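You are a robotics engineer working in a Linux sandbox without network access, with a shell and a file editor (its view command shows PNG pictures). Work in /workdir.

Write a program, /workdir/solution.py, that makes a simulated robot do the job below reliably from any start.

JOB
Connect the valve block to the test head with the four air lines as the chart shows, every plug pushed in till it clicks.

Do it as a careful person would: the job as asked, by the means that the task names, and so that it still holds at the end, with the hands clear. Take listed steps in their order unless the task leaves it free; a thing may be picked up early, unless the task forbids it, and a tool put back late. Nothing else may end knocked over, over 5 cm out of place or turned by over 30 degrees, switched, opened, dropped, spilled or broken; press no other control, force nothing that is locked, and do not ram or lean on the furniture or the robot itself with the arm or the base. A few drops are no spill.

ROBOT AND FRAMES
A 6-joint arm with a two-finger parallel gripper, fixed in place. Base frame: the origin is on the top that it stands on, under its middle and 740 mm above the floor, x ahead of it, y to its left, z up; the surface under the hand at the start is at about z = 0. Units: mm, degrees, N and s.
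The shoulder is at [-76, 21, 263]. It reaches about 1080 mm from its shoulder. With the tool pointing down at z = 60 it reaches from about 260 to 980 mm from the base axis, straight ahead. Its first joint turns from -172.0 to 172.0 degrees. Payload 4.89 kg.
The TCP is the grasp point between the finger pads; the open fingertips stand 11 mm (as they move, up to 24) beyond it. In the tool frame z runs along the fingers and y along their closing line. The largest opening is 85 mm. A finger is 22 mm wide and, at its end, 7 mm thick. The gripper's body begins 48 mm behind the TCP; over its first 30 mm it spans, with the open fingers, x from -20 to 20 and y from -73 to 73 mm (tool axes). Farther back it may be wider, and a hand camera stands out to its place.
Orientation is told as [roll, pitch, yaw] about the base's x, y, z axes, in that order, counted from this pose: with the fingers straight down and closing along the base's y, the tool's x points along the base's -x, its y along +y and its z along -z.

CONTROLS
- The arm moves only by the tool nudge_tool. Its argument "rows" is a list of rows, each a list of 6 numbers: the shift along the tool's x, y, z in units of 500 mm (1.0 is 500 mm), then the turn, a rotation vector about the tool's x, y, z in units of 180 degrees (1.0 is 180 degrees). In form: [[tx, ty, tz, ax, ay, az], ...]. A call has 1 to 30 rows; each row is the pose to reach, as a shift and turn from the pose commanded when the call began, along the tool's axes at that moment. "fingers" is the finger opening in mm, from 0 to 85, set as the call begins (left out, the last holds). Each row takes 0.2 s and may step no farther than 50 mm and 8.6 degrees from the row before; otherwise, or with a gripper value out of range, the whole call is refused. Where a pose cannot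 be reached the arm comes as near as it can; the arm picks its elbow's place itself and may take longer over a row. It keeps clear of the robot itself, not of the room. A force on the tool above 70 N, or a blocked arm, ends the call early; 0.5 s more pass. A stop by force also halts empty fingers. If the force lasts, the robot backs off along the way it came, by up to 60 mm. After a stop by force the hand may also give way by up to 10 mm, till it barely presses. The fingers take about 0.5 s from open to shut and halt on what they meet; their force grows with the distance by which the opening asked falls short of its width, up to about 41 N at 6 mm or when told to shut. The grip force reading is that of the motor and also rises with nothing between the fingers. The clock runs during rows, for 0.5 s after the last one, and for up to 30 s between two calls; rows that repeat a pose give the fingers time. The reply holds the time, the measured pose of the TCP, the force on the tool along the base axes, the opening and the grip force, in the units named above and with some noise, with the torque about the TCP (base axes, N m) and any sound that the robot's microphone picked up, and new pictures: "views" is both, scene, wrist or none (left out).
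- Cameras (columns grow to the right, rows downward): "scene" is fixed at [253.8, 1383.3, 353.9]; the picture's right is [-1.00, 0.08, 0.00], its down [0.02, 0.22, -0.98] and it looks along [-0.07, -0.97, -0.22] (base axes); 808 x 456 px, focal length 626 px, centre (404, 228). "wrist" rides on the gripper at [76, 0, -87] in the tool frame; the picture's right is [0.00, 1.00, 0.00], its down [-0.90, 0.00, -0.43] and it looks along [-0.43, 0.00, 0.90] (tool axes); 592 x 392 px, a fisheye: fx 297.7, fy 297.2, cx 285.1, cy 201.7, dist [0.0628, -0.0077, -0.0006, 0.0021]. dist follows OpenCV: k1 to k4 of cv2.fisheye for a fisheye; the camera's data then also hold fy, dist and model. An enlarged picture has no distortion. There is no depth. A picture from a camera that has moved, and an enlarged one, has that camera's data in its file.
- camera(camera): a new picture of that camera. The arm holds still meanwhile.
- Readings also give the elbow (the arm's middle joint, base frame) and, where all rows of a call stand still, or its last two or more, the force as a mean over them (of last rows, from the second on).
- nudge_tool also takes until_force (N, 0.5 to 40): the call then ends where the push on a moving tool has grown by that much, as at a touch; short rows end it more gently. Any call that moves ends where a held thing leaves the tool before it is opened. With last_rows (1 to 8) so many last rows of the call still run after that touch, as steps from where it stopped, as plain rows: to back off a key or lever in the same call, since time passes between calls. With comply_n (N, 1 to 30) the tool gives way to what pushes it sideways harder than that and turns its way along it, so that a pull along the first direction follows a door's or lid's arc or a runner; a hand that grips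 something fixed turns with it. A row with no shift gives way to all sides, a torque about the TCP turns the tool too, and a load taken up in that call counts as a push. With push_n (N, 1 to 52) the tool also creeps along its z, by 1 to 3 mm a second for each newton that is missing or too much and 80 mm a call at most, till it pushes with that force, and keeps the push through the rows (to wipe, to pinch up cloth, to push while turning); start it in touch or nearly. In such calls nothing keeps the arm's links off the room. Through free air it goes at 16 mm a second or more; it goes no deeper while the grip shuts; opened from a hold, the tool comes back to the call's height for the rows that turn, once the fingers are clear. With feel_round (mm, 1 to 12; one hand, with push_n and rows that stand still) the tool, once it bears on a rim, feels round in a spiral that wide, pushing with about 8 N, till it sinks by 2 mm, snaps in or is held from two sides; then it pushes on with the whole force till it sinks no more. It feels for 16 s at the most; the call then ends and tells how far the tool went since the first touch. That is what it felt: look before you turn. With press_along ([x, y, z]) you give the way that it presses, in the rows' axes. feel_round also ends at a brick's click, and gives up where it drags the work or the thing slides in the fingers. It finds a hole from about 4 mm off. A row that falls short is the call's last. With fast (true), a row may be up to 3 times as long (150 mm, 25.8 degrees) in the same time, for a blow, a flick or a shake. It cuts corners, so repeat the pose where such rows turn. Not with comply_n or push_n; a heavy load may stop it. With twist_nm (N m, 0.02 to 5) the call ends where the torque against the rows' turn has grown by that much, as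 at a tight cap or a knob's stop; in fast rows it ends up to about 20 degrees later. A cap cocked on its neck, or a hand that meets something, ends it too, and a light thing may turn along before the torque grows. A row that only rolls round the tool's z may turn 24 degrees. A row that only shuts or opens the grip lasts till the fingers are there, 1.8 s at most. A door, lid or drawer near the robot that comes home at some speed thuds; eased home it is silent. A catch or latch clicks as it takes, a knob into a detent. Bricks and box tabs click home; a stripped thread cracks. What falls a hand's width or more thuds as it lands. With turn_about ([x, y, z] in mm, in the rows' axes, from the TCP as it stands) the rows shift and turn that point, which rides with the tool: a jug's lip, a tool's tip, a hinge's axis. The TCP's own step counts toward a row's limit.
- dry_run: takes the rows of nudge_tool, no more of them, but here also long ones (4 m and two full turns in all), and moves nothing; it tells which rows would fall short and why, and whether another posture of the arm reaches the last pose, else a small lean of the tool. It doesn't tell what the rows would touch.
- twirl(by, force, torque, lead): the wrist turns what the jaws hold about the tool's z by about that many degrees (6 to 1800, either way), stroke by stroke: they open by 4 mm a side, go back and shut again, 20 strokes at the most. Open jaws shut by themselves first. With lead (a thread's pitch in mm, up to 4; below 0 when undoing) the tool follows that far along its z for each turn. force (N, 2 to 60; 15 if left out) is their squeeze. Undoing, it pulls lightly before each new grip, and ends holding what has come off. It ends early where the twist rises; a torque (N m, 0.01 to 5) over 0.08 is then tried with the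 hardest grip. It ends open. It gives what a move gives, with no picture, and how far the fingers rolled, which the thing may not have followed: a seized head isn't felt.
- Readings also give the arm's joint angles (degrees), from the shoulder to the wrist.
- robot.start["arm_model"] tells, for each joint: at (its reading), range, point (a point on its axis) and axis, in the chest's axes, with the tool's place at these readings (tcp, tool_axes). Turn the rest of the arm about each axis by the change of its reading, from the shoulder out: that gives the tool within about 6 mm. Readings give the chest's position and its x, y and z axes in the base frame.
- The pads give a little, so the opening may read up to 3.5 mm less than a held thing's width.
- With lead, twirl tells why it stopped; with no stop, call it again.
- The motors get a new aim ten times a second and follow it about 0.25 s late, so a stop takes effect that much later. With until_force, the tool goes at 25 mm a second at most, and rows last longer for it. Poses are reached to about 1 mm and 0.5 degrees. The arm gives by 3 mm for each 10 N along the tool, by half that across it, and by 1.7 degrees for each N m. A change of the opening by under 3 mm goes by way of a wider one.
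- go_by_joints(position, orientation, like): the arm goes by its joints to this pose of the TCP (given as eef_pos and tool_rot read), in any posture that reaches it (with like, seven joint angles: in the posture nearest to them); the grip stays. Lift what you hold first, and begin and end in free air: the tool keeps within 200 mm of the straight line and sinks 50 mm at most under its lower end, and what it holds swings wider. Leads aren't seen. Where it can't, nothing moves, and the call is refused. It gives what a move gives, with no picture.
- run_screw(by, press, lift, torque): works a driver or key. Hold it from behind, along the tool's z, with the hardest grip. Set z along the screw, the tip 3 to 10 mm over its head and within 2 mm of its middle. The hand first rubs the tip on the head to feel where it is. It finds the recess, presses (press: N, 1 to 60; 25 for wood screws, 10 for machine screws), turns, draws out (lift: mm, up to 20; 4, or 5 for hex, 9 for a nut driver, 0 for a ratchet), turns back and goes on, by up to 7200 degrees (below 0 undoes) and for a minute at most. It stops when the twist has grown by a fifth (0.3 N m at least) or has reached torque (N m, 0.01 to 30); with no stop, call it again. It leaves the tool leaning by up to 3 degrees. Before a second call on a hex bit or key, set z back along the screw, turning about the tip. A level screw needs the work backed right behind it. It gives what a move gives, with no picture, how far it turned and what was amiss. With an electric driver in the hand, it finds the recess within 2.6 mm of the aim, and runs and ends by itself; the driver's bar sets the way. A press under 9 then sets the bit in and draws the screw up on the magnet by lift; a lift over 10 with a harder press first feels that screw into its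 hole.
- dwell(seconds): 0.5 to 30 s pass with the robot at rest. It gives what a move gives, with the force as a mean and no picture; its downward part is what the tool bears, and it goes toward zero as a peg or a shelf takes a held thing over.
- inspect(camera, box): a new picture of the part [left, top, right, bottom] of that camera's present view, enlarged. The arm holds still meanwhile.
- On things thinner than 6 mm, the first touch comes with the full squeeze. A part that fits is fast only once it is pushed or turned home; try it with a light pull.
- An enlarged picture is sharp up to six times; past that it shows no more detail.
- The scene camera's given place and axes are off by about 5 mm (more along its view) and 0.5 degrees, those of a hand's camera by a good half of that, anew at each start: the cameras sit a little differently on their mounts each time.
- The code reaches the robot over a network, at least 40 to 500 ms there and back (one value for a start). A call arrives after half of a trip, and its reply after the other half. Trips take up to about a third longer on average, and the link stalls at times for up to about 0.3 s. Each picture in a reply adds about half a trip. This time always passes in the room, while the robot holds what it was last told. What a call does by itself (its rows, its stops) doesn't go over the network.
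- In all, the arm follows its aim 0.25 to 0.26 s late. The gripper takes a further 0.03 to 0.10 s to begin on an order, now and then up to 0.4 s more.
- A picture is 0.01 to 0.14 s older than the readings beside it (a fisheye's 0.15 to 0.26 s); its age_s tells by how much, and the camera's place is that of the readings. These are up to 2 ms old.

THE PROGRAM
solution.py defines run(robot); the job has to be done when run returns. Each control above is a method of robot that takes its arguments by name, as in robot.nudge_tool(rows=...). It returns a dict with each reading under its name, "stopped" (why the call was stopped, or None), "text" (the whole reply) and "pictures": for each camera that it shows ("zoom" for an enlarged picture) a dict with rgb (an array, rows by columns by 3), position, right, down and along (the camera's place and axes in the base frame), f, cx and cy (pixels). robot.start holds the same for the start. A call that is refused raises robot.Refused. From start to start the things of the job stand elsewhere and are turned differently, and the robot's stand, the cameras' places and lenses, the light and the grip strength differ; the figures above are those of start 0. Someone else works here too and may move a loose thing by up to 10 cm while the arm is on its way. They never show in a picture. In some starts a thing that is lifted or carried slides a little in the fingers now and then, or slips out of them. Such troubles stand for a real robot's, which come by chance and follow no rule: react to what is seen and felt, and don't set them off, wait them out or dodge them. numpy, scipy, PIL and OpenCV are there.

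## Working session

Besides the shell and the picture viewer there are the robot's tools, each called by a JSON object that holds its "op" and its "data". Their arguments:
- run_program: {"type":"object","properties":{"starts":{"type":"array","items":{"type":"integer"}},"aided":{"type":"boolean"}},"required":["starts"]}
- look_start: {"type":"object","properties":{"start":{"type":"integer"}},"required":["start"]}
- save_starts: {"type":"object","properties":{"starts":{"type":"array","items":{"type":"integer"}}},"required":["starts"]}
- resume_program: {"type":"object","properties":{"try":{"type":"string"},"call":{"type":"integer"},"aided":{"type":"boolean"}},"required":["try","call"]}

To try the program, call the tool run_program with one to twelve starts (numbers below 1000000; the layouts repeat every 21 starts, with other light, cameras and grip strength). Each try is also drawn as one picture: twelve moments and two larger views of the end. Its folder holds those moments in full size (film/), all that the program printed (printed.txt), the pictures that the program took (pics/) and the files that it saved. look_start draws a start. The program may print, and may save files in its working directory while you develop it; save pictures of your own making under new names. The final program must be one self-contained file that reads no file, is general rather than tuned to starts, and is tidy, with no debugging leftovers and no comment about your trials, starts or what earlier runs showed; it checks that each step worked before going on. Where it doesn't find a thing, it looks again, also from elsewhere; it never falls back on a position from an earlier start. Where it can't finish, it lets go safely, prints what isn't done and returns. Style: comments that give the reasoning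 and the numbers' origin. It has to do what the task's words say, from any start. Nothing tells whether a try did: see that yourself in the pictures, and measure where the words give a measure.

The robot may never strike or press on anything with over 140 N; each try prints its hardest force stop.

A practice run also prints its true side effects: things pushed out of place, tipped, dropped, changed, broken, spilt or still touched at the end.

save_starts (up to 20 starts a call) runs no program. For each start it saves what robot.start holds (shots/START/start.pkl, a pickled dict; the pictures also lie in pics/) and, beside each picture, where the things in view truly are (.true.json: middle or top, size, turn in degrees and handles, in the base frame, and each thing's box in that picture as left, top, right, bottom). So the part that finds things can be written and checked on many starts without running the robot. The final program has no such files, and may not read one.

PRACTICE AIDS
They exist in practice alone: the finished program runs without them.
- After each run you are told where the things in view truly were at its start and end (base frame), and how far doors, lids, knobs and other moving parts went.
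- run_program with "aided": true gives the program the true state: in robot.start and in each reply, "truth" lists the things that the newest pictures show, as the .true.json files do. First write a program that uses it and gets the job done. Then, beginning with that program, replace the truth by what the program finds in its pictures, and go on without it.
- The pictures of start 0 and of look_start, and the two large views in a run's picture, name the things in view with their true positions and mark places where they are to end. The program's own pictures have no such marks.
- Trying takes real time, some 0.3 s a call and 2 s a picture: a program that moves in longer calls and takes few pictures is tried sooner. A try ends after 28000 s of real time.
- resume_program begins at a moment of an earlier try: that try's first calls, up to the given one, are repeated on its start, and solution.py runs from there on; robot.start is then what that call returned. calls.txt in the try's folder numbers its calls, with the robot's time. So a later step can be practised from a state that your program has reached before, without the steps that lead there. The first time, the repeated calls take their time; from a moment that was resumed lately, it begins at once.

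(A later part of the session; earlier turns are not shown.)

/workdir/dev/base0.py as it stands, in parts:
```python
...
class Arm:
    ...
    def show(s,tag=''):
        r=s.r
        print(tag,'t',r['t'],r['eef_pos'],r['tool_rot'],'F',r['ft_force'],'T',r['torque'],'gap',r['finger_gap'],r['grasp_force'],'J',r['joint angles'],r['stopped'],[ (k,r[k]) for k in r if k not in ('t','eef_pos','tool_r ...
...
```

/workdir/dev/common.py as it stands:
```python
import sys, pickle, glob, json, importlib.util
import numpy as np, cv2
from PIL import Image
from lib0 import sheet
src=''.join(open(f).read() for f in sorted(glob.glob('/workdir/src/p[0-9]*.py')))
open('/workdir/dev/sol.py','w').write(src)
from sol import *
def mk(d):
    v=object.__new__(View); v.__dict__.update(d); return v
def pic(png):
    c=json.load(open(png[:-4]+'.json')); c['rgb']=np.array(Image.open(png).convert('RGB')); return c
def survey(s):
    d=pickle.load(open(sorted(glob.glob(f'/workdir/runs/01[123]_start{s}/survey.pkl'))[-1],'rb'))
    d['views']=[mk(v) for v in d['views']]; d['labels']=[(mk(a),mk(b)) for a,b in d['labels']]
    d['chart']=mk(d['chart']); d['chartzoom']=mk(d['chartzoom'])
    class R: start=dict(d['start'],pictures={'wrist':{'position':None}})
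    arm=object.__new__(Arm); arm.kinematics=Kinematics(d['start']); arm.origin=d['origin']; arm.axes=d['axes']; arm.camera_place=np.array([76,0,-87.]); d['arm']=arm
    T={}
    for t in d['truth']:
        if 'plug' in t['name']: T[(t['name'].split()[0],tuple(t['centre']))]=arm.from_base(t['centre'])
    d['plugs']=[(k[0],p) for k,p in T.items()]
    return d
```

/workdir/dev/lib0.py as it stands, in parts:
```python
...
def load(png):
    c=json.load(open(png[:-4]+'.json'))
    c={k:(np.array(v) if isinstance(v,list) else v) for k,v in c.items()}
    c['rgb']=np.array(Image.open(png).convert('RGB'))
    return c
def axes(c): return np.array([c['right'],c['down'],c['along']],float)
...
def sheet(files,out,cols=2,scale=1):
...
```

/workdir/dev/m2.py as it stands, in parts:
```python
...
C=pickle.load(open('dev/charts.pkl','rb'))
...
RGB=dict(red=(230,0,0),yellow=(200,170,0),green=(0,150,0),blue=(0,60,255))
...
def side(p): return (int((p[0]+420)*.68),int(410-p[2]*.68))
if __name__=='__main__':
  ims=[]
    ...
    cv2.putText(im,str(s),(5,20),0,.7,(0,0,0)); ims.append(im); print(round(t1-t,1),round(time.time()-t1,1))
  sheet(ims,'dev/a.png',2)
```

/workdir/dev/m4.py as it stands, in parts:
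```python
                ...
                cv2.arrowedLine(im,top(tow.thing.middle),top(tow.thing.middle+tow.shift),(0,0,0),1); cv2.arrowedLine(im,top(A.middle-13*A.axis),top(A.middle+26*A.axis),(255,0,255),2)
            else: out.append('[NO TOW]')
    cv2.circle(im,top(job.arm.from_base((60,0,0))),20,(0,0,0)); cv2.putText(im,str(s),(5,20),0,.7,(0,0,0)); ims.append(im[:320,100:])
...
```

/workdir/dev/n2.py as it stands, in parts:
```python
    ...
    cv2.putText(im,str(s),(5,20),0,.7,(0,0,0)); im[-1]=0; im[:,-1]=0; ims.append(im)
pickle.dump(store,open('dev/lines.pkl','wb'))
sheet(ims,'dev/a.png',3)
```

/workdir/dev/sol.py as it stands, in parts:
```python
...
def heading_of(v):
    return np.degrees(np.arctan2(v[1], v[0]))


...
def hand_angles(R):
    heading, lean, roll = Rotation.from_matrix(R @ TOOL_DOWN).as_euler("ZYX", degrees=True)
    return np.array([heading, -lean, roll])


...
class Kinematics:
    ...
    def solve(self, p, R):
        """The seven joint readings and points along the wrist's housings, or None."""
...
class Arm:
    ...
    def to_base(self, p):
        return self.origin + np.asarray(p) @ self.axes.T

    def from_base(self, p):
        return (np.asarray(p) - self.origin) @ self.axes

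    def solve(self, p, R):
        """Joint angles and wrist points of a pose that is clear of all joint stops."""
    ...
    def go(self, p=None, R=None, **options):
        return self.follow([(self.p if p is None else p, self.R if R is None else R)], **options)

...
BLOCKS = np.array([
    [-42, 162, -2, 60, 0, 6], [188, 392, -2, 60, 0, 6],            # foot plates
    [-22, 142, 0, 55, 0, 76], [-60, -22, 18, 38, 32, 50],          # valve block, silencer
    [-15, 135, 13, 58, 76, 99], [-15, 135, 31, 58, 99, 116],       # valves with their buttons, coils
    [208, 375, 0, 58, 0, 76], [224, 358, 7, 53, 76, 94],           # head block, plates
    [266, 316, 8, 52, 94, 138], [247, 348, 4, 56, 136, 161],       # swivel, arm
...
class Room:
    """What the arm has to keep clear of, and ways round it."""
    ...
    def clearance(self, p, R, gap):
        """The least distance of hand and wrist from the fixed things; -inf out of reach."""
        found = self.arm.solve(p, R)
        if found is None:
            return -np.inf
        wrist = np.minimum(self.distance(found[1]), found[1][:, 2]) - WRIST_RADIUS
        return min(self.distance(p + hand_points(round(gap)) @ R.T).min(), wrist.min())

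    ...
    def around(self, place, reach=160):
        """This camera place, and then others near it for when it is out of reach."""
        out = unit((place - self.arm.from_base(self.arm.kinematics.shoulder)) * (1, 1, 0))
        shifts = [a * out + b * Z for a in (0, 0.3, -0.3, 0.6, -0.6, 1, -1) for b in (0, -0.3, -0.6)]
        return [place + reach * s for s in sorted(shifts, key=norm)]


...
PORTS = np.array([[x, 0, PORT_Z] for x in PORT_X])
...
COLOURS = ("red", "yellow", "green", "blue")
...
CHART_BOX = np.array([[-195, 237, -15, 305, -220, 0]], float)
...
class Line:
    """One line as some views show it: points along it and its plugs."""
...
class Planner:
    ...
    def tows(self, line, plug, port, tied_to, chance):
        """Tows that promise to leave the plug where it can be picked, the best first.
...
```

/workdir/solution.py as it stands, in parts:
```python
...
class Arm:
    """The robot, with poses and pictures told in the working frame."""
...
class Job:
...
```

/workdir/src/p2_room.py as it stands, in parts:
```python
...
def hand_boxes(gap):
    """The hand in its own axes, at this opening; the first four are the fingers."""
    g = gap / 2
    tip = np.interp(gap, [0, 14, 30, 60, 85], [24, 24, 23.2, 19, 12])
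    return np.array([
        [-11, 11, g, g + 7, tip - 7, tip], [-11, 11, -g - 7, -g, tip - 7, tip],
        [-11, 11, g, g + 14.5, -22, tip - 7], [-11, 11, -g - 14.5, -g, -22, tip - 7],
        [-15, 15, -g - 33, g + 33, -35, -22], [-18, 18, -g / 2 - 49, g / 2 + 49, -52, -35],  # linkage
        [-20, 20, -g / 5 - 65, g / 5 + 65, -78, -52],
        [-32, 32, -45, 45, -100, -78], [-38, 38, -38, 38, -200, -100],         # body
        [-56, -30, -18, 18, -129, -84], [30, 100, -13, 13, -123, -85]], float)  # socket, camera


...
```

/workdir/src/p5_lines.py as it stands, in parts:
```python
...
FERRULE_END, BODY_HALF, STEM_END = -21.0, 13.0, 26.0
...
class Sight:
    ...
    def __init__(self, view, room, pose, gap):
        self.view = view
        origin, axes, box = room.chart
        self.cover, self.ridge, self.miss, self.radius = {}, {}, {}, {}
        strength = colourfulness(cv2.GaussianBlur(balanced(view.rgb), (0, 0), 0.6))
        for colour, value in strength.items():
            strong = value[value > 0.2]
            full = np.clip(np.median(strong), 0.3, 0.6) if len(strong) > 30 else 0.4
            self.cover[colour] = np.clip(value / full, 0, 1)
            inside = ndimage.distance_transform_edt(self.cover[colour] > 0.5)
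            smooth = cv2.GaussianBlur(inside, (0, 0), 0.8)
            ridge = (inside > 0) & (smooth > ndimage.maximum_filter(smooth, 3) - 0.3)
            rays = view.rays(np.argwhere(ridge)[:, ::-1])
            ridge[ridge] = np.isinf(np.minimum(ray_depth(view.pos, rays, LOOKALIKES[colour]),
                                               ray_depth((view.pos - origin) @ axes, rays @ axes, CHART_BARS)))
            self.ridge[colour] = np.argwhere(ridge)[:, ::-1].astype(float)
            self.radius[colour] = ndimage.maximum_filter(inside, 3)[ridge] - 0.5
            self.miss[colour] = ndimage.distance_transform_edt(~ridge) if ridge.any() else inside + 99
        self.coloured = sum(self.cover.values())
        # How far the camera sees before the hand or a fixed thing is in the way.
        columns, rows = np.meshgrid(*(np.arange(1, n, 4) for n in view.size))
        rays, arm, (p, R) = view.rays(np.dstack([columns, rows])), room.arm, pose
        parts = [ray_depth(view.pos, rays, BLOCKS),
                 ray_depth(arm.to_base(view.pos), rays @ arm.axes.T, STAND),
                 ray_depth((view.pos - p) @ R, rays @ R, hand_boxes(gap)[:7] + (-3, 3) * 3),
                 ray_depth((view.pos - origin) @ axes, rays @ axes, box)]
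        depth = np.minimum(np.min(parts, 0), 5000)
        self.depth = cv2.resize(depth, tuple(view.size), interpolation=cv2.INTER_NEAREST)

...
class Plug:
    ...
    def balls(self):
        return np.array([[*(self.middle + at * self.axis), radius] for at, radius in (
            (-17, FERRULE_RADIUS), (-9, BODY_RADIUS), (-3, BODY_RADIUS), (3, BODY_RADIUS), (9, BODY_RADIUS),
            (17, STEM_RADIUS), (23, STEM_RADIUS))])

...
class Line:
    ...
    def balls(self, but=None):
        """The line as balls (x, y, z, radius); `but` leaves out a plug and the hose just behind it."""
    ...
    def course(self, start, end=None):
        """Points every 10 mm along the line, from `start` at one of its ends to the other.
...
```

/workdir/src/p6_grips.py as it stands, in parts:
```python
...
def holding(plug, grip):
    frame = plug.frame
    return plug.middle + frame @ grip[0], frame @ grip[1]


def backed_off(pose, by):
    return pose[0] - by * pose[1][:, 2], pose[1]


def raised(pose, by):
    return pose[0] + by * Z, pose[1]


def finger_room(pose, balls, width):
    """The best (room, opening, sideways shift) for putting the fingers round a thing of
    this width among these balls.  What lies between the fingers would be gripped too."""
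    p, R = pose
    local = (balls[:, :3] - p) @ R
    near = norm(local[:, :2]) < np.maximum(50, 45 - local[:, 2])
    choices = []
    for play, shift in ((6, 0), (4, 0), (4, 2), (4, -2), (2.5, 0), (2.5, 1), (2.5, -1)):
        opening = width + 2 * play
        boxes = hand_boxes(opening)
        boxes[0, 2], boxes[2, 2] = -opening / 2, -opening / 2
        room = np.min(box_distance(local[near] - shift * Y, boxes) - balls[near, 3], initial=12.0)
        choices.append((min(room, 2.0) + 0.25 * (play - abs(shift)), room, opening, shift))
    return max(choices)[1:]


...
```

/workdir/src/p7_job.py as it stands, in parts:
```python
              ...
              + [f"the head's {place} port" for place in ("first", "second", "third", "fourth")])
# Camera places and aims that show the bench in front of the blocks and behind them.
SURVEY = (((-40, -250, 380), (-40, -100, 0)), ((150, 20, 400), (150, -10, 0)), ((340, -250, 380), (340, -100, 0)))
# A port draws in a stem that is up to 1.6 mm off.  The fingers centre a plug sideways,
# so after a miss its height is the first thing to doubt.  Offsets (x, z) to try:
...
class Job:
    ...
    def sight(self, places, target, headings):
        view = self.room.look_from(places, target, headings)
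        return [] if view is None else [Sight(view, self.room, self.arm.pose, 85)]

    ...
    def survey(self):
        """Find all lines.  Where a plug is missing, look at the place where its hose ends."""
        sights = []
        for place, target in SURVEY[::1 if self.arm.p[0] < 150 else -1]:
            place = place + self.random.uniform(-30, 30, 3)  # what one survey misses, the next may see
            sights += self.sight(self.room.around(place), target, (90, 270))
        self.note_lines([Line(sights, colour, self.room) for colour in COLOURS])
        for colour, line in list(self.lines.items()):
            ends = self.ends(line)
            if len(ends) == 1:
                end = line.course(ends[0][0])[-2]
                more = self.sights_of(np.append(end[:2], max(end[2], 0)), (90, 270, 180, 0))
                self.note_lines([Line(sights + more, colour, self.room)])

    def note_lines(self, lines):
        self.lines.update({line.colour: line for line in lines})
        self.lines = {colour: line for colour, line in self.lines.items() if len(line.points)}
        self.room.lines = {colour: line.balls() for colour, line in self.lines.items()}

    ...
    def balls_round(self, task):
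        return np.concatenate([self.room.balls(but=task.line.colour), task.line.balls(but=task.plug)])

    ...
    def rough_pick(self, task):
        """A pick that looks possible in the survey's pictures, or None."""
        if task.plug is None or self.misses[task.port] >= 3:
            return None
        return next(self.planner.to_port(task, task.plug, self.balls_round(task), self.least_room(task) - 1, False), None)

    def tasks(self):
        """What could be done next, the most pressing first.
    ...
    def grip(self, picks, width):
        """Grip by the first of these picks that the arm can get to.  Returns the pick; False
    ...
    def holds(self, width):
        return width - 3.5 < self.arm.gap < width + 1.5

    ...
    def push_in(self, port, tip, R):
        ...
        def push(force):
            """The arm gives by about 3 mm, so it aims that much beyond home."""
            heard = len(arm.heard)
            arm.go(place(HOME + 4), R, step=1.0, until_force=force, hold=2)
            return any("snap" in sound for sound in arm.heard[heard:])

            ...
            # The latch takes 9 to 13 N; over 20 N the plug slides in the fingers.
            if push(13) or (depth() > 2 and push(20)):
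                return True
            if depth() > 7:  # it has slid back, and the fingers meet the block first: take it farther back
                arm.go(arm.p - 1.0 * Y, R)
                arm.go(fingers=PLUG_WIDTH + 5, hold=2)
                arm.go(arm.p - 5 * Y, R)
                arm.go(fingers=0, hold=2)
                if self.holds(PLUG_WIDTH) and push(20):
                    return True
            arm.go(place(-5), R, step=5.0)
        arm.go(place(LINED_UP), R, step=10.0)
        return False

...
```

```bash
cd /workdir; python - <<'E'
p='src/p7_job.py'; s=open(p).read()
s=s.replace('''                if self.holds(PLUG_WIDTH) and push(20):
                    return True
            arm.go(place(-5), R, step=5.0)
''','''                if self.holds(PLUG_WIDTH) and push(20):
                    return True
                break
            arm.go(place(-5), R, step=5.0)
''')
s=s.replace('''# Camera places and aims that show the bench in front of the blocks and behind them.
SURVEY = (((-40, -250, 380), (-40, -100, 0)), ((150, 20, 400), (150, -10, 0)), ((340, -250, 380), (340, -100, 0)))
''','''# Camera places and aims that show the bench in front of the blocks and behind them,
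# and others for a line that those don't show.
SURVEY = (((-40, -250, 380), (-40, -100, 0)), ((150, 20, 400), (150, -10, 0)), ((340, -250, 380), (340, -100, 0)))
FARTHER = (((400, -420, 330), (480, -200, 0)), ((100, -400, 330), (100, -250, 0)),
           ((-200, -300, 330), (-280, -150, 0)), ((200, 170, 380), (200, 170, 0)))
''')
s=s.replace('''        for place, target in SURVEY[::1 if self.arm.p[0] < 150 else -1]:
            place = place + self.random.uniform(-30, 30, 3)  # what one survey misses, the next may see
            sights += self.sight(self.room.around(place), target, (90, 270))
        self.note_lines([Line(sights, colour, self.room) for colour in COLOURS])
''','''        for stations in (SURVEY[::1 if self.arm.p[0] < 150 else -1], FARTHER):
            for place, target in stations:
                place = place + self.random.uniform(-20, 20, 3)  # what one survey misses, the next may see
                sights += self.sight(self.room.around(place), target, (90, 270))
            self.note_lines([Line(sights, colour, self.room) for colour in COLOURS])
            if len(self.lines) == 4:
                break
''')
open(p,'w').write(s)
E
cat > dev/q1.py <<'E'
from m2 import *
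import sol
L=pickle.load(open('dev/lines.pkl','rb'))
def top(p): return (int((p[0]+440)*.44),int((130-p[1])*.44))
def base(room,lines):
    im=np.full((200,500,3),255,np.uint8); arm=room.arm
    for b in BLOCKS[[0,1]]: cv2.rectangle(im,top((b[0],b[2],0)),top((b[1],b[3],0)),(150,150,150))
    cv2.line(im,top((-430,-258)),top((700,-258)),(0,0,0)); cv2.line(im,top((-430,-258)),top((-430,130)),(0,0,0))
    j=arm.from_base(arm.kinematics.shoulder); cv2.circle(im,top(j),3,(0,0,0),-1); cv2.circle(im,top(j),int(260*.44),(220,220,220))
    for c,l in lines.items():
        for p in l.points: cv2.circle(im,top(p),0,RGB[c],-1)
        for p in l.plugs: cv2.line(im,top(p.middle-13*p.axis),top(p.middle+13*p.axis),RGB[c],4); cv2.line(im,top(p.middle),top(p.middle+26*p.axis),(0,0,0),1)
    im[-1]=0; im[:,-1]=0
    return im
def draw_tow(im,tow,c):
    cv2.arrowedLine(im,top(tow.thing.middle),top(tow.thing.middle+tow.shift),(0,0,0),1)
    cv2.polylines(im,[np.array([top(a) for a in tow.after])],False,(255,0,255),1); cv2.circle(im,top(tow.after[0]),4,RGB[c],1)
def mkjob(s):
    d=survey(s); arm=d['arm']; room=Room(arm); room.chart=(C[s][0],C[s][1],CHART_BOX); room.margin=15
    job=object.__new__(Job); job.arm=arm; job.room=room; job.seated=set(); job.wiring={'red': (3, 5), 'green': (2, 7), 'yellow': (1, 4), 'blue': (0, 6)}
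    job.efforts=[0]*8; job.misses=[0]*8; job.lines={}
    job.planner=Planner(room); job.note_lines(L[s].values()); return job
if __name__=='__main__':
  ims=[]
  for s in (map(int,sys.argv[1:]) if len(sys.argv)>1 else range(21)):
    t=time.time(); job=mkjob(s); t0=time.time()-t; t=time.time(); T=job.tasks(); t1=time.time()-t; t=time.time(); out=[]; im=base(job.room,job.lines)
    first=True
    for task in T[:4]:
        pk=job.rough_pick(task); c=task.line.colour
        out.append(f"{c[0]}{task.port}:"+('-' if pk is None else f"{hand_angles(pk.grip[1])[1]:.0f}/{pk.room:.1f}"))
        if pk is None and first:
            first=False
            r=next(job.planner.tows(task,0,np.zeros),None)
            if r:
                tow,pick=r; out.append(f'[{tow.shift.round()[:2]} {tow.spin} s{tow.score:.0f} {tow.sure}]'); draw_tow(im,tow,c)
            else: out.append('[NO TOW]')
    cv2.putText(im,str(s),(5,20),0,.7,(0,0,0)); ims.append(im)
    print(s,' '.join(out),'| t',round(t0,1),round(t1,1),round(time.time()-t,1), '|', ' '.join(','.join(f"{hand_angles(g[1])[1]:.0f}"+(f"r{r}" if r else '') for g,r in G) for G in job.planner.grips[3:]))
  sheet(ims,'dev/a.png',3)
E
time python dev/q1.py
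```

```text
0 y4:-18/12.0 r5:-18/12.0 b6:- [[-169.  -62.] -60 s-34 False] g7:- | t 0.3 0.4 1.0 | 18,-18,30,-30 18r-12,30,-18r-12,-30 26,-18r-24,-30,38 26,-30,38,-42 26,-30,38,-42
1 y4:-18/3.3 b6:-30/2.2 g7:- [[-14. -79.] -60 s23 True] r5:- | t 0.3 0.4 1.0 | 18,-18,30,-30 18r-12,30,-18r-12,-30 26,-18r-24,-30,38 26,-30,38,-42 26,-30,38,-42
2 r5:-18/0.4 b6:-30/12.0 y4:- [[117. -43.] 0 s24 True] g7:- | t 0.3 0.4 1.3 | 18,-18,30,-30 18r-12,30,-18r-12,-30 26,-18r-24,-30,38 26,-30,38,-42 26,-30,38,-42
3 b6:26/12.0 y4:- [[-250.    0.] 0 s14 True] r5:26/12.0 g7:- | t 0.4 0.4 0.8 | 18,-18,30,-30 18r-12,30,-18r-12,-30 26,-18r-24,-30,38 26,-30,38,-42 26r-12,42,-34r-12
4 b6:-30/1.8 r5:-18/-0.3 y4:-18/12.0 g7:-42/12.0 | t 0.3 0.5 0.2 | 18,-18,30,-30 18r-12,30,-18r-12,-30 26,-18r-24,-30,38 26,-30,38,-42 26,-30,38,-42
5 y4:-18/12.0 r5:-18/2.5 b6:-30/12.0 g7:- [[42. 15.] 30 s32 True] | t 0.3 0.6 1.3 | 18,-18,30,-30 18r-12,30,-18r-12,-30 26,-18r-24,-30,38 26,-30,38,-42 26,-30,38,-42
6 y4:-18/12.0 b6:-30/12.0 r5:- [[ -22. -123.] 0 s28 True] g7:- | t 0.3 0.3 1.2 | 18,-18,30,-30 18r-12,30,-18r-12,-30 26,-18r-24,-30,38 26,-30,38,-42 26,-30,38,-42
7 y4:-18/12.0 r5:-18/3.1 b6:-30/5.3 g7:- [[ 61. -51.] -30 s29 True] | t 0.3 0.4 1.0 | 18,-18,30,-30 18r-12,30,-18r-12,-30 26,-18r-24,-30,38 26,-30,38,-42 26,-30,38,-42
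8 y4:-18/12.0 r5:- [[-34. -29.] 0 s38 True] b6:-30/2.2 g7:- | t 0.3 0.4 1.1 | 18,-18,30,-30 18r-12,30,-18r-12,-30 26,-18r-24,-30,38 26,-30,38,-42 26,-30,38,-42
9 y4:-18/12.0 b6:- [[-192. -161.] -30 s-38 False] g7:- y1:18/12.0 | t 0.3 0.4 0.6 | 18,-18,30,-30 18r-12,30,-18r-12,-30 26,-18r-24,-30,38 26,-30,38,-42 26,-30,38,-42
10 r5:- [[-14.  79.] 0 s36 True] y4:-18/12.0 b6:-30/2.1 g7:-30/0.7 | t 0.3 0.3 1.0 | 18,-18,30,-30 18r-12,30,-18r-12,-30 26,-18r-24,-30,38 26,-30,38,-42 26,-30,38,-42
11 y4:-18/12.0 r5:-18/3.2 b6:-30/6.8 g7:- [[ 61. -51.] 0 s36 True] | t 0.3 0.3 1.0 | 18,-18,30,-30 18r-12,30,-18r-12,-30 26,-18r-24,-30,38 26,-30,38,-42 26,-30,38,-42
12 b6:- [[ 42. -15.] 0 s36 True] r5:-18/12.0 g7:-30/12.0 y4:- | t 0.2 0.3 1.0 | 18,-18,30,-30 18r-12,30,-18r-12,-30 26,-18r-24,-30,38 26,-30,38,-42 26,-30,38,-42
13 y4:-18/12.0 b6:-30/2.5 r5:- [[40. 69.] 0 s34 True] g7:- | t 0.3 0.4 1.0 | 18,-18,30,-30 18r-12,30,-18r-12,-30 26,-18r-24,-30,38 26,-30,38,-42 26,-30,38,-42
14 y4:-18/12.0 r5:-18/10.3 b6:-30/12.0 g7:- [[-96. -80.] -30 s26 True] | t 0.3 0.3 1.1 | 18,-18,30,-30 18r-12,30,-18r-12,-30 26,-18r-24,-30,38 26,-30,38,-42 26,-30,38,-42
15 y4:-18/5.3 r5:-18/5.7 b6:- [[-192. -161.] -30 s-42 True] g7:- | t 0.3 0.3 0.5 | 18,-18,30,-30 18r-12,30,-18r-12,-30 26,-18r-24,-30,38 26,-30,38,-42 26,-30,38,-42
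16 b6:-30/12.0 r5:- [[96. 80.] 0 s30 True] y4:-18/12.0 g7:- | t 0.3 0.4 1.0 | 18,-18,30,-30 18r-12,30,-18r-12,-30 26,-18r-24,-30,38 26,-30,38,-42 26,-30,38,-42
17 y4:- [[-40. -69.] -60 s-6 False] r5:-18/12.0 b6:-30/11.7 g7:- | t 0.3 0.3 1.3 | 18,-18,30,-30 18r-12,30,-18r-12,-30 26,-18r-24,-30,38 26,-30,38,-42 26,-30,38,-42
18 r5:-18/12.0 b6:-30/12.0 y4:- [[-138. -116.] -60 s17 True] g7:- | t 0.3 0.5 1.0 | 18,-18,30,-30 18r-12,30,-18r-12,-30 26,-18r-24,-30,38 26,-30,38,-42 26,-30,38,-42
19 r5:-18/8.5 y4:-18/12.0 b6:- [[ 96. -80.] 0 s32 True] g7:- | t 0.3 0.4 1.0 | 18,-18,30,-30 18r-12,30,-18r-12,-30 26,-18r-24,-30,38 26,-30,38,-42 26,-30,38,-42
20 y4:-18/12.0 r5:-18/12.0 b6:- [[-235.  -86.] -60 s-6 True] y1:18/12.0 | t 0.3 0.4 0.9 | 18,-18,30,-30 18r-12,30,-18r-12,-30 26,-18r-24,-30,38 26,-30,38,-42 26,-30,38,-42
real	0m36.068s
user	0m34.257s
sys	0m0.710s
```

View /workdir/dev/a.png

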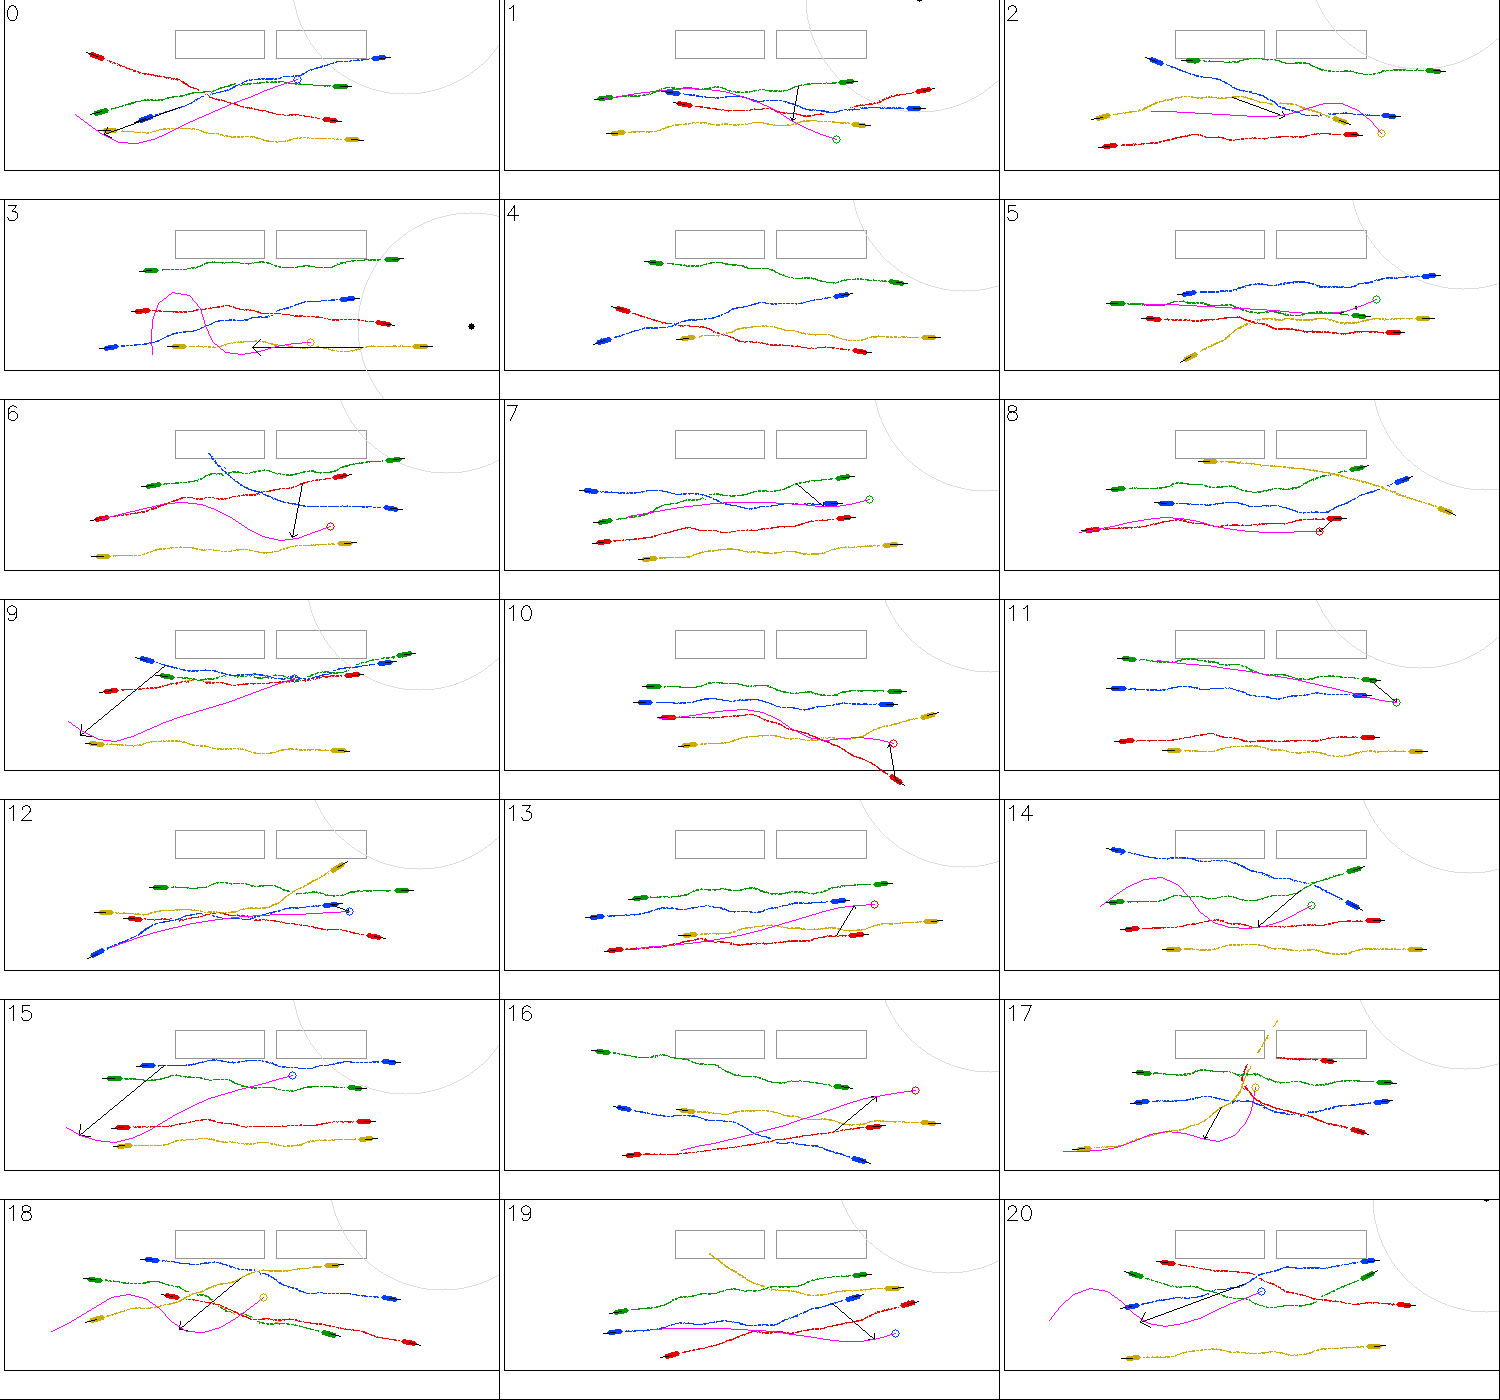

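```bash
cd /workdir; cat > dev/q2.py <<'E'
from q1 import *
for s in range(21):
    job=mkjob(s); P=job.planner; arm=job.arm; room=job.room
    for task in job.tasks():
        if task.port<4 or task.plug is None or job.rough_pick(task) is not None: continue
        plug=task.plug; why=[]
        for grip,roll in P.grips[task.port]:
            pose=holding(plug,grip); l=f"{hand_angles(grip[1])[1]:.0f}:"
            if arm.solve(*pose) is None:
                k=arm.kinematics.solve(arm.to_base(pose[0]),arm.axes@pose[1]); why.append(l+'ik'+('' if k is None else str(k[0][3:].round().astype(int).tolist()))); continue
            r=finger_room(pose,job.balls_round(task),14)
            if r[0]<-1.5: why.append(l+f'room{r[0]:.1f}'); continue
            cl=min(room.clearance(*at,r[1]) for at in (pose, backed_off(pose, 35), raised(pose, 25)))
            if cl<1: why.append(l+f'clear{cl:.0f}'); continue
            why.append(l+'turn')
        print(s,task.line.colour[0],task.port,plug.middle.round().astype(int).tolist(),round(heading_of(plug.axis)),' '.join(why))
E
python dev/q2.py
```

```text
0 b 6 [422, -2, 7] 5 26:ik[162, 149, 85, -170] -30:ik[159, 144, 85, 9] 38:ik[154, 135, 85, -173] -42:clear-20
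0 g 7 [334, -66, 7] -2 26:clear-3 -30:clear-3 38:clear-4 -42:clear-5
1 g 7 [348, -57, 7] 3 26:ik[148, 140, 86, -172] -30:clear-8 38:ik[140, 125, 85, -174] -42:clear-8
1 r 5 [523, -76, 7] 11 26:ik[162, 151, 80, -159] -18:ik[166, 163, 82, 26] -30:ik[160, 147, 79, 19] 38:turn
2 y 4 [332, -144, 7] -20 18:room-6.6 30:room-6.3 -18:room-5.2 -30:room-4.4
2 g 7 [546, -31, 7] -2 26:ik[160, 158, 72, -139] -30:ik[159, 153, 70, 38] 38:clear-2 -42:clear-2
3 y 4 [516, -203, 7] 0 18:ik[173, 171, 98, 153] 30:ik[162, 148, 100, 161] -18:ik[173, 171, 98, -27] -30:ik[162, 148, 100, -19]
3 g 7 [452, -4, 7] 1 26:clear-14 42:clear-14 -34:clear-16
5 g 7 [376, -133, 7] -5 26:room-6.4 -30:room-5.1 38:room-4.0 -42:room-4.2
6 r 5 [333, -44, 7] 9 26:room-6.0 -18:room-5.9 -30:room-5.7 38:room-5.5
6 g 7 [454, -6, 7] 5 26:clear-15 -30:clear-15 38:clear-15 -42:clear-16
7 g 7 [339, -46, 7] 7 26:ik[122, 126, 87, -174] -30:clear-14 38:ik[113, 110, 86, -175] -42:clear-14
8 r 5 [321, -140, 7] 2 26:room-2.9 -18:room-3.3 -30:room-2.6 38:room-2.0
8 g 7 [372, -26, 7] 13 26:ik[128, 128, 90, -179] -30:room-2.7 38:ik[119, 113, 89, -179] -42:room-3.2
9 b 6 [435, -13, 7] 7 26:room-6.2 -30:room-4.3 38:ik[150, 132, 83, -171] -42:room-4.3
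9 g 7 [480, 5, 7] 9 26:ik[164, 150, 85, -170] -30:ik[161, 145, 85, 9] 38:ik[156, 136, 84, -173] -42:clear-15
9 r 5 [361, -40, 7] 3 26:room-6.4 -18:room-6.7 -30:room-6.8 38:room-6.9
10 r 5 [459, -278, -7] -33 26:turn -18:turn -30:turn 38:turn
11 g 7 [400, -51, 7] -6 26:clear-11 -30:clear-14 38:clear-21 -42:clear-23
12 b 6 [311, -108, 7] 5 26:room-2.1 -30:room-2.4 38:room-2.4 -42:room-2.9
12 y 4 [327, -23, 7] 30 18:ik[141, 143, 90, 179] 30:ik[132, 127, 90, 179] -18:clear-18 -30:clear-13
13 r 5 [371, -177, 7] 3 26:room-6.1 -18:room-4.5 -30:room-4.3 38:room-6.3
13 g 7 [426, -61, 7] 3 26:clear-4 -30:clear-4 38:clear-4 -42:clear-4
14 g 7 [365, -29, 7] 18 26:ik[127, 128, 89, -177] -30:clear-15 38:ik[118, 113, 88, -178] -42:clear-16
15 b 6 [444, -11, 7] 0 26:ik[165, 152, 83, -164] -30:ik[162, 147, 82, 14] 38:clear-15 -42:clear-16
15 g 7 [367, -70, 7] -3 26:clear0 -30:clear-0 38:clear-0 -42:clear-1
16 r 5 [409, -158, 7] 5 26:room-6.3 -18:room-5.2 -30:room-5.1 38:room-5.6
16 g 7 [336, -68, 7] -9 26:clear-7 -30:clear-8 38:clear-10 -42:clear-10
17 g 7 [434, -58, 7] -3 26:clear-2 -30:clear-2 38:clear-6 -42:clear-10
18 y 4 [315, -19, 7] 5 18:ik[141, 144, 88, -172] 30:ik[132, 127, 86, -174] -18:clear-26 -30:clear-25
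18 g 7 [308, -174, 7] -13 26:room-2.8 -30:room-2.8 38:room-2.8 -42:room-2.8
19 b 6 [362, -92, 7] 16 26:room-2.6 -30:room-2.4 38:room-2.5 -42:room-2.8
19 g 7 [378, -41, 7] 4 26:clear-14 -30:clear-14 38:clear-21 -42:clear-23
20 b 6 [396, -9, 7] 6 26:ik[136, 133, 91, 177] -30:clear-25 38:ik[128, 118, 92, 178] -42:clear-27
20 g 7 [395, -42, 7] 25 26:clear-5 -30:clear-4 38:ik[124, 116, 97, 171] -42:clear-0
```

```bash
cd /workdir; cat > dev/q3.py <<'E'
from q1 import *
for s,c in ((8,'red'),(12,'blue'),(18,'green'),(19,'blue'),(8,'green'),(4,'red'),(2,'red'),(10,'green')):
    job=mkjob(s)
    task=[t for t in job.tasks() if t.line.colour==c and t.port>=4][0]; plug=task.plug
    print(s,c)
    for c2,l in job.lines.items():
        b=l.balls(but=plug); loc=(b[:,:3]-plug.middle)@plug.frame
        k=(np.abs(loc[:,0])<30)&(np.abs(loc[:,1])<26)
        if k.any(): print('   ',c2,loc[k].round().astype(int).tolist()[:14])
E
python dev/q3.py
```

```text
8 red
    blue [[-29, 15, -3], [-29, 15, -1], [-26, 15, -3], [-27, 15, -1], [-23, 15, -3], [-20, 15, -3], [-20, 15, -2], [-19, 16, -3], [-17, 15, -3], [-17, 15, -2], [-17, 16, -3], [-16, 16, 0], [-13, 17, -3], [-14, 17, -2]]
12 blue
    green [[-18, 26, -2], [-15, 26, -3], [-14, 26, -2], [-12, 25, -4], [-13, 25, -2], [-10, 23, -4], [-10, 23, 0], [-9, 22, 1], [-10, 24, -4], [-10, 24, -2], [-7, 22, -4], [-6, 22, -2], [-6, 23, -4], [-3, 22, -4]]
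18 green
    red [[-28, 16, -4], [-28, 17, -4], [-25, 16, -4], [-25, 17, -4], [-22, 17, -4], [-21, 17, -2], [-22, 18, -4], [-19, 17, -4], [-19, 17, -2], [-15, 17, -4], [-16, 17, -2], [-12, 17, -3], [-13, 18, -4], [-10, 17, -4]]
19 blue
    yellow [[-29, 23, -4], [-29, 23, -1], [-26, 22, -4], [-26, 22, -2], [-23, 22, -4], [-24, 22, -2], [-21, 21, -4], [-21, 21, -2], [-17, 20, -3], [-18, 20, -2], [-17, 21, -4], [-14, 20, -4], [-14, 19, -2], [-15, 21, -4]]
8 green
    yellow [[-28, -16, -1], [-27, -15, -4], [-28, -15, -2], [-29, -14, 1], [-25, -17, 0], [-25, -16, 1], [-25, -15, -4], [-26, -16, -2], [-22, -17, -3], [-22, -18, -1], [-19, -20, 1], [-20, -18, -4], [-20, -19, -1], [-19, -19, 1]]
4 red
    yellow [[-30, 21, -4], [-27, 21, -3], [-25, 21, -3], [-21, 22, -4], [-21, 23, 0], [-18, 22, -3], [-18, 22, -2], [-15, 23, -4], [-16, 23, -2], [-12, 23, -3], [-9, 23, -3], [-8, 25, 0], [-6, 24, -3], [-6, 25, 0]]
2 red
    yellow [[-5, 25, 0]]
10 green
```

```bash
cd /workdir; ls runs/014_start12/pics | head -80 | tr '\n' ' '; ls runs/014_start12; python - <<'E'
from PIL import Image
a=Image.open('start0/pics/000_wrist.png'); print(a.size); a.resize((1184,784),Image.LANCZOS).save('dev/b.png')
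E
```

```text
000_scene.json 000_scene.png 000_wrist.json 000_wrist.png 001_zoom.json 001_zoom.png 003_wrist.json 003_wrist.png 004_zoom.json 004_zoom.png 006_wrist.json 006_wrist.png 009_wrist.json 009_wrist.png 010_zoom.json 010_zoom.png 012_wrist.json 012_wrist.png 014_wrist.json 014_wrist.png 016_zoom.json 016_zoom.png 018_wrist.json 018_wrist.png 020_wrist.json 020_wrist.png 022_zoom.json 022_zoom.png 024_wrist.json 024_wrist.png 026_wrist.json 026_wrist.png 029_wrist.json 029_wrist.png 032_wrist.json 032_wrist.png 034_wrist.json 034_wrist.png 057_zoom.json 057_zoom.png 065_zoom.json 065_zoom.png 073_zoom.json 073_zoom.png 081_zoom.json 081_zoom.png 089_zoom.json 089_zoom.png 097_zoom.json 097_zoom.png 1005_zoom.json 1005_zoom.png 1012_zoom.json 1012_zoom.png 1019_zoom.json 1019_zoom.png 1026_zoom.json 1026_zoom.png 1034_zoom.json 1034_zoom.png 103_zoom.json 103_zoom.png 1041_zoom.json 1041_zoom.png 1048_zoom.json 1048_zoom.png 1054_wrist.json 1054_wrist.png 1056_wrist.json 1056_wrist.png 1058_wrist.json 1058_wrist.png 1060_wrist.json 1060_wrist.png 1062_wrist.json 1062_wrist.png 1081_zoom.json 1081_zoom.png 1088_zoom.json 1088_zoom.png calls.txt
film
film.png
log.pkl
pics
printed.txt
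solution.py
(592, 392)
```

View /workdir/dev/b.png

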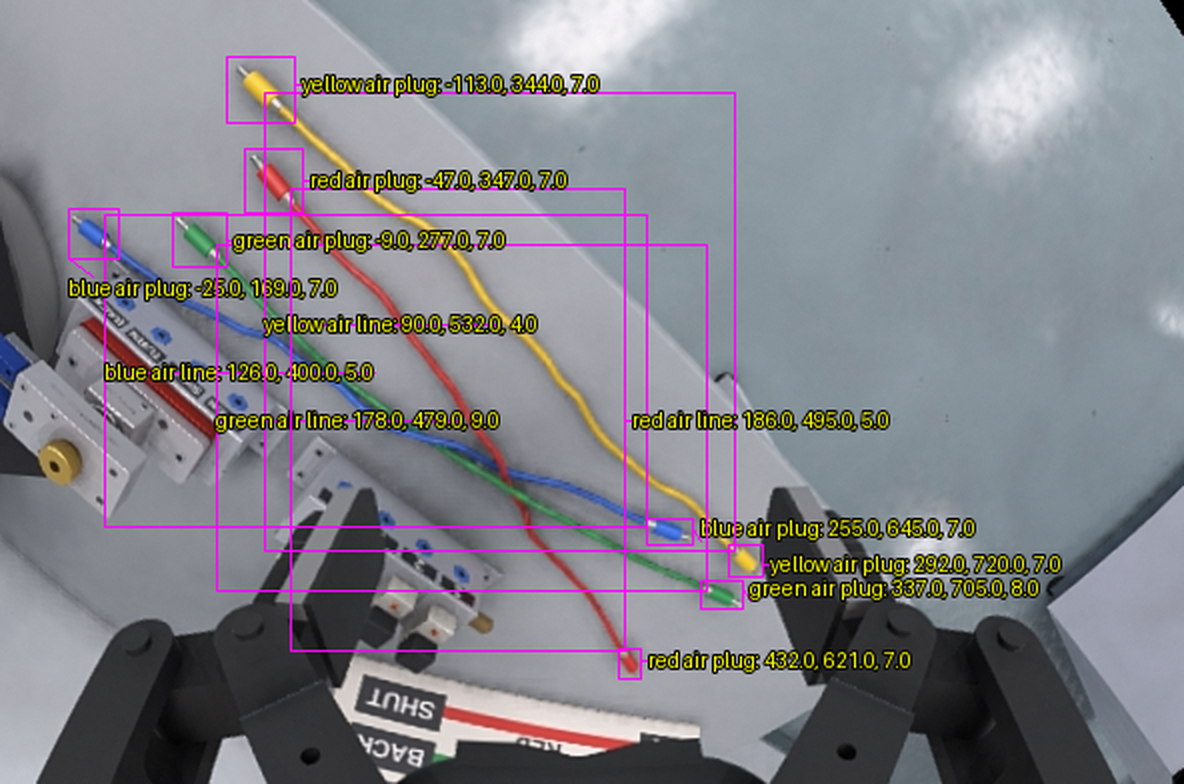

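```bash
cd /workdir; python - <<'E'
p='src/p2_room.py'; s=open(p).read()
s=s.replace('''the first four are the fingers."""''','''the first six are the tapered fingers."""''')
s=s.replace('''        [-11, 11, g, g + 14.5, -22, tip - 7], [-11, 11, -g - 14.5, -g, -22, tip - 7],
''','''        [-11, 11, g, g + 10, tip - 15, tip - 7], [-11, 11, -g - 10, -g, tip - 15, tip - 7],
        [-11, 11, g, g + 14.5, -22, tip - 15], [-11, 11, -g - 14.5, -g, -22, tip - 15],
''')
open(p,'w').write(s)
p='src/p5_lines.py'; s=open(p).read()
s=s.replace("hand_boxes(gap)[:7]","hand_boxes(gap)[:9]")
open(p,'w').write(s)
p='src/p6_grips.py'; s=open(p).read()
s=s.replace("boxes[0, 2], boxes[2, 2] = -opening / 2, -opening / 2","boxes[:6:2, 2] = -opening / 2")
open(p,'w').write(s)
E
cat > dev/x_v2.py <<'E'


import pickle, time
LOG = []
_Job = dict(vars(Job))
_take = Arm.take


def P(v):
    return "(" + " ".join(f"{a:.0f}" for a in v) + ")"


def take(self, reply):
    _take(self, reply)
    self.calls = getattr(self, "calls", 0) + 1
    if getattr(self, "verbose", None) is not None:
        self.verbose.append((self.p, self.R, self.force, self.gap, reply.get("heard"), self.stopped))
    elif reply.get("heard") or self.stopped:
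        print("     t", round(reply["t"]), "heard", reply.get("heard"), "stop", str(self.stopped)[:60], "F", P(self.force), "at", P(self.p), "gap", self.gap)


Arm.take = take


def survey(self):
    _Job["survey"](self)
    LOG.append(dict(kind="survey", t=self.arm.reply["t"], seated=set(self.seated), lines={c: (l.points, [(p.middle, p.axis) for p in l.plugs]) for c, l in self.lines.items()}))
    pickle.dump(LOG, open("log.pkl", "wb"))


def connect(self, task):
    LOG.append(dict(kind="connect", colour=task.line.colour, port=task.port, course=task.course))
    t = self.arm.reply["t"]
    r = _Job["connect"](self, task)
    LOG[-1]["result"] = r
    if r is not None or self.arm.reply["t"] > t:
        print(f"  t{t:.0f} connect", task.line.colour, task.port, P(task.plug.middle), round(heading_of(task.plug.axis)), "->", r)
    return r


def tow(self, task):
    t = self.arm.reply["t"]
    r = _Job["tow"](self, task)
    print(f"  t{t:.0f} tow", task.line.colour, task.port, P(task.course[0]), "seen" if task.plug else "unseen", "->", r)
    return r


def dev_tow(self, task, tow):
    LOG.append(dict(kind="tow", colour=task.line.colour, course=task.course, at=tow.thing.middle, shift=tow.shift, spin=tow.spin, after=tow.after, tied=task.tied))
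    print("     by", P(tow.thing.middle), "w", tow.width, "shift", P(tow.shift[:2]), tow.spin, "lift", round(tow.lift), "score", round(tow.score), tow.sure)


def grip(self, picks, width):
    seen = []
    def each():
        for p in picks:
            seen.append(p)
            yield p
    r = _Job["grip"](self, each(), width)
    if not r:
        print("     grip ->", r, len(seen), [(round(hand_angles(p.grip[1])[1]), round(p.room, 1), p.opening) for p in seen[-1:]])
    self.last_pick = r
    return r


def holds(self, width):
    r = _Job["holds"](self, width)
    if not r:
        print("     gap", self.arm.gap, "for", width)
    return r


def look_closely(self, *a):
    r = _Job["look_closely"](self, *a)
    if r is None:
        print("     close look failed", a[0], P(a[1].middle), "t", round(self.arm.reply["t"]))
    return r


def tip_in_hand(self, colour, plug, port):
    r = _Job["tip_in_hand"](self, colour, plug, port)
    self.slip = None if r is None else (self.arm.R @ (r - plug.middle - STEM_END * plug.axis)).round(1)[1:].tolist()
    if r is None:
        print("     no plug seen in hand t", round(self.arm.reply["t"]))
    return r


def push_in(self, port, tip, R):
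    arm = self.arm
    arm.verbose = []
    r = _Job["push_in"](self, port, tip, R)
    log, arm.verbose = arm.verbose, None
    out = [f"[{' '.join(f'{a:.1f}' for a in p + Rr @ tip - PORTS[port])} F{-F[1]:.0f}{' ' + str(h) if h else ''}]" for p, Rr, F, g, h, st in log if (p + Rr @ tip)[1] > -2 or st or h]
    print("     lean", round(hand_angles(self.last_pick.grip[1])[1]), "room", round(self.last_pick.room, 1), "slip", self.slip, *out)
    return r


for f in (survey, connect, tow, dev_tow, grip, holds, look_closely, tip_in_hand, push_in):
    setattr(Job, f.__name__, f)
MOST_STEPS = 22
_print = print


def print(*a):
    if not str(a[0]).startswith("the ") or "come out" in a[0]:
        _print(*a)


_run = run


def run(robot):
    _prepare = Job.prepare
    def prepare(self):
        _prepare(self)
        print("bench", self.arm.origin.round(1), heading_of(self.arm.axes[:, 0]).round(2), self.arm.camera_error.round(2), {c[0]: tuple(map(int, p)) for c, p in self.wiring.items()})
        LOG.append(dict(kind="bench", origin=self.arm.origin, axes=self.arm.axes, err=self.arm.camera_error, chart=self.room.chart, wiring=self.wiring, start={k: v for k, v in robot.start.items() if k != "pictures"}))
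    Job.prepare = prepare
    try:
        _run(robot)
    finally:
        pickle.dump(LOG, open("log.pkl", "wb"))
E
cat > dev/show.py <<'E'
import sys,pickle,numpy as np,cv2
from lib0 import sheet
RGB=dict(red=(230,0,0),yellow=(200,170,0),green=(0,150,0),blue=(0,60,255))
def top(p): return (int((p[0]+380)*.38),int((100-p[1])*.38))
ims=[]
for f in sys.argv[1:]:
    log=pickle.load(open(f'runs/{f}/log.pkl','rb')); im=None
    for e in log:
        if e['kind']=='survey':
            im=np.full((165,375,3),255,np.uint8); ims.append(im); im[-1]=0; im[:,-1]=0
            for a,b in ((-22,142),(208,375)): cv2.rectangle(im,top((a,0)),top((b,58)),(150,150,150))
            cv2.line(im,top((-430,-258)),top((700,-258)),(0,0,0))
            for c,(pts,plugs) in e['lines'].items():
                for p in pts: cv2.circle(im,top(p),0,RGB[c],-1)
                for m,a in plugs: cv2.line(im,top(m-13*a),top(m+13*a),RGB[c],3); cv2.line(im,top(m),top(m+26*a),(0,0,0),1)
            cv2.putText(im,f"{f.split('start')[1]} t{e['t']:.0f}",(3,14),0,.45,(0,0,0))
        elif e['kind']=='connect' and e.get('result') is not None:
            cv2.circle(im,top(e['course'][0]),10,(0,0,0) if e['result'] else (255,0,255),1)
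        elif e['kind']=='tow':
            cv2.arrowedLine(im,top(e['at']),top(e['at']+e['shift']),(0,0,0),1)
            cv2.polylines(im,[np.array([top(a) for a in e['after']])],False,(255,0,255),1); cv2.circle(im,top(e['after'][0]),4,RGB[e['colour']],1)
    while len(ims)%4: ims.append(np.full((165,375,3),230,np.uint8))
sheet(ims,'dev/a.png',4)
E
cat src/p*.py dev/x_v2.py > solution.py; python -c "import solution"; python dev/q1.py 8 12 18 19 | cut -c1-110
```

```text
8 y4:-18/12.0 r5:- [[-34. -29.] 0 s38 True] b6:-30/3.3 g7:- | t 0.3 0.4 1.2 | 18,-18,30,-30 18r-12,30,-18r-12,
12 b6:-30/0.4 r5:-18/12.0 g7:-30/12.0 y4:- [[  63. -108.] 0 s32 True] | t 0.3 0.5 0.7 | 18,-18,30,-30 18r-12,3
18 r5:-18/12.0 b6:-30/12.0 y4:- [[-138. -116.] -60 s17 True] g7:- | t 0.3 0.5 1.2 | 18,-18,30,-30 18r-12,30,-1
19 r5:-18/10.7 y4:-18/12.0 b6:- [[ 96. -80.] 0 s32 True] g7:- | t 0.3 0.4 1.2 | 18,-18,30,-30 18r-12,30,-18r-1
```

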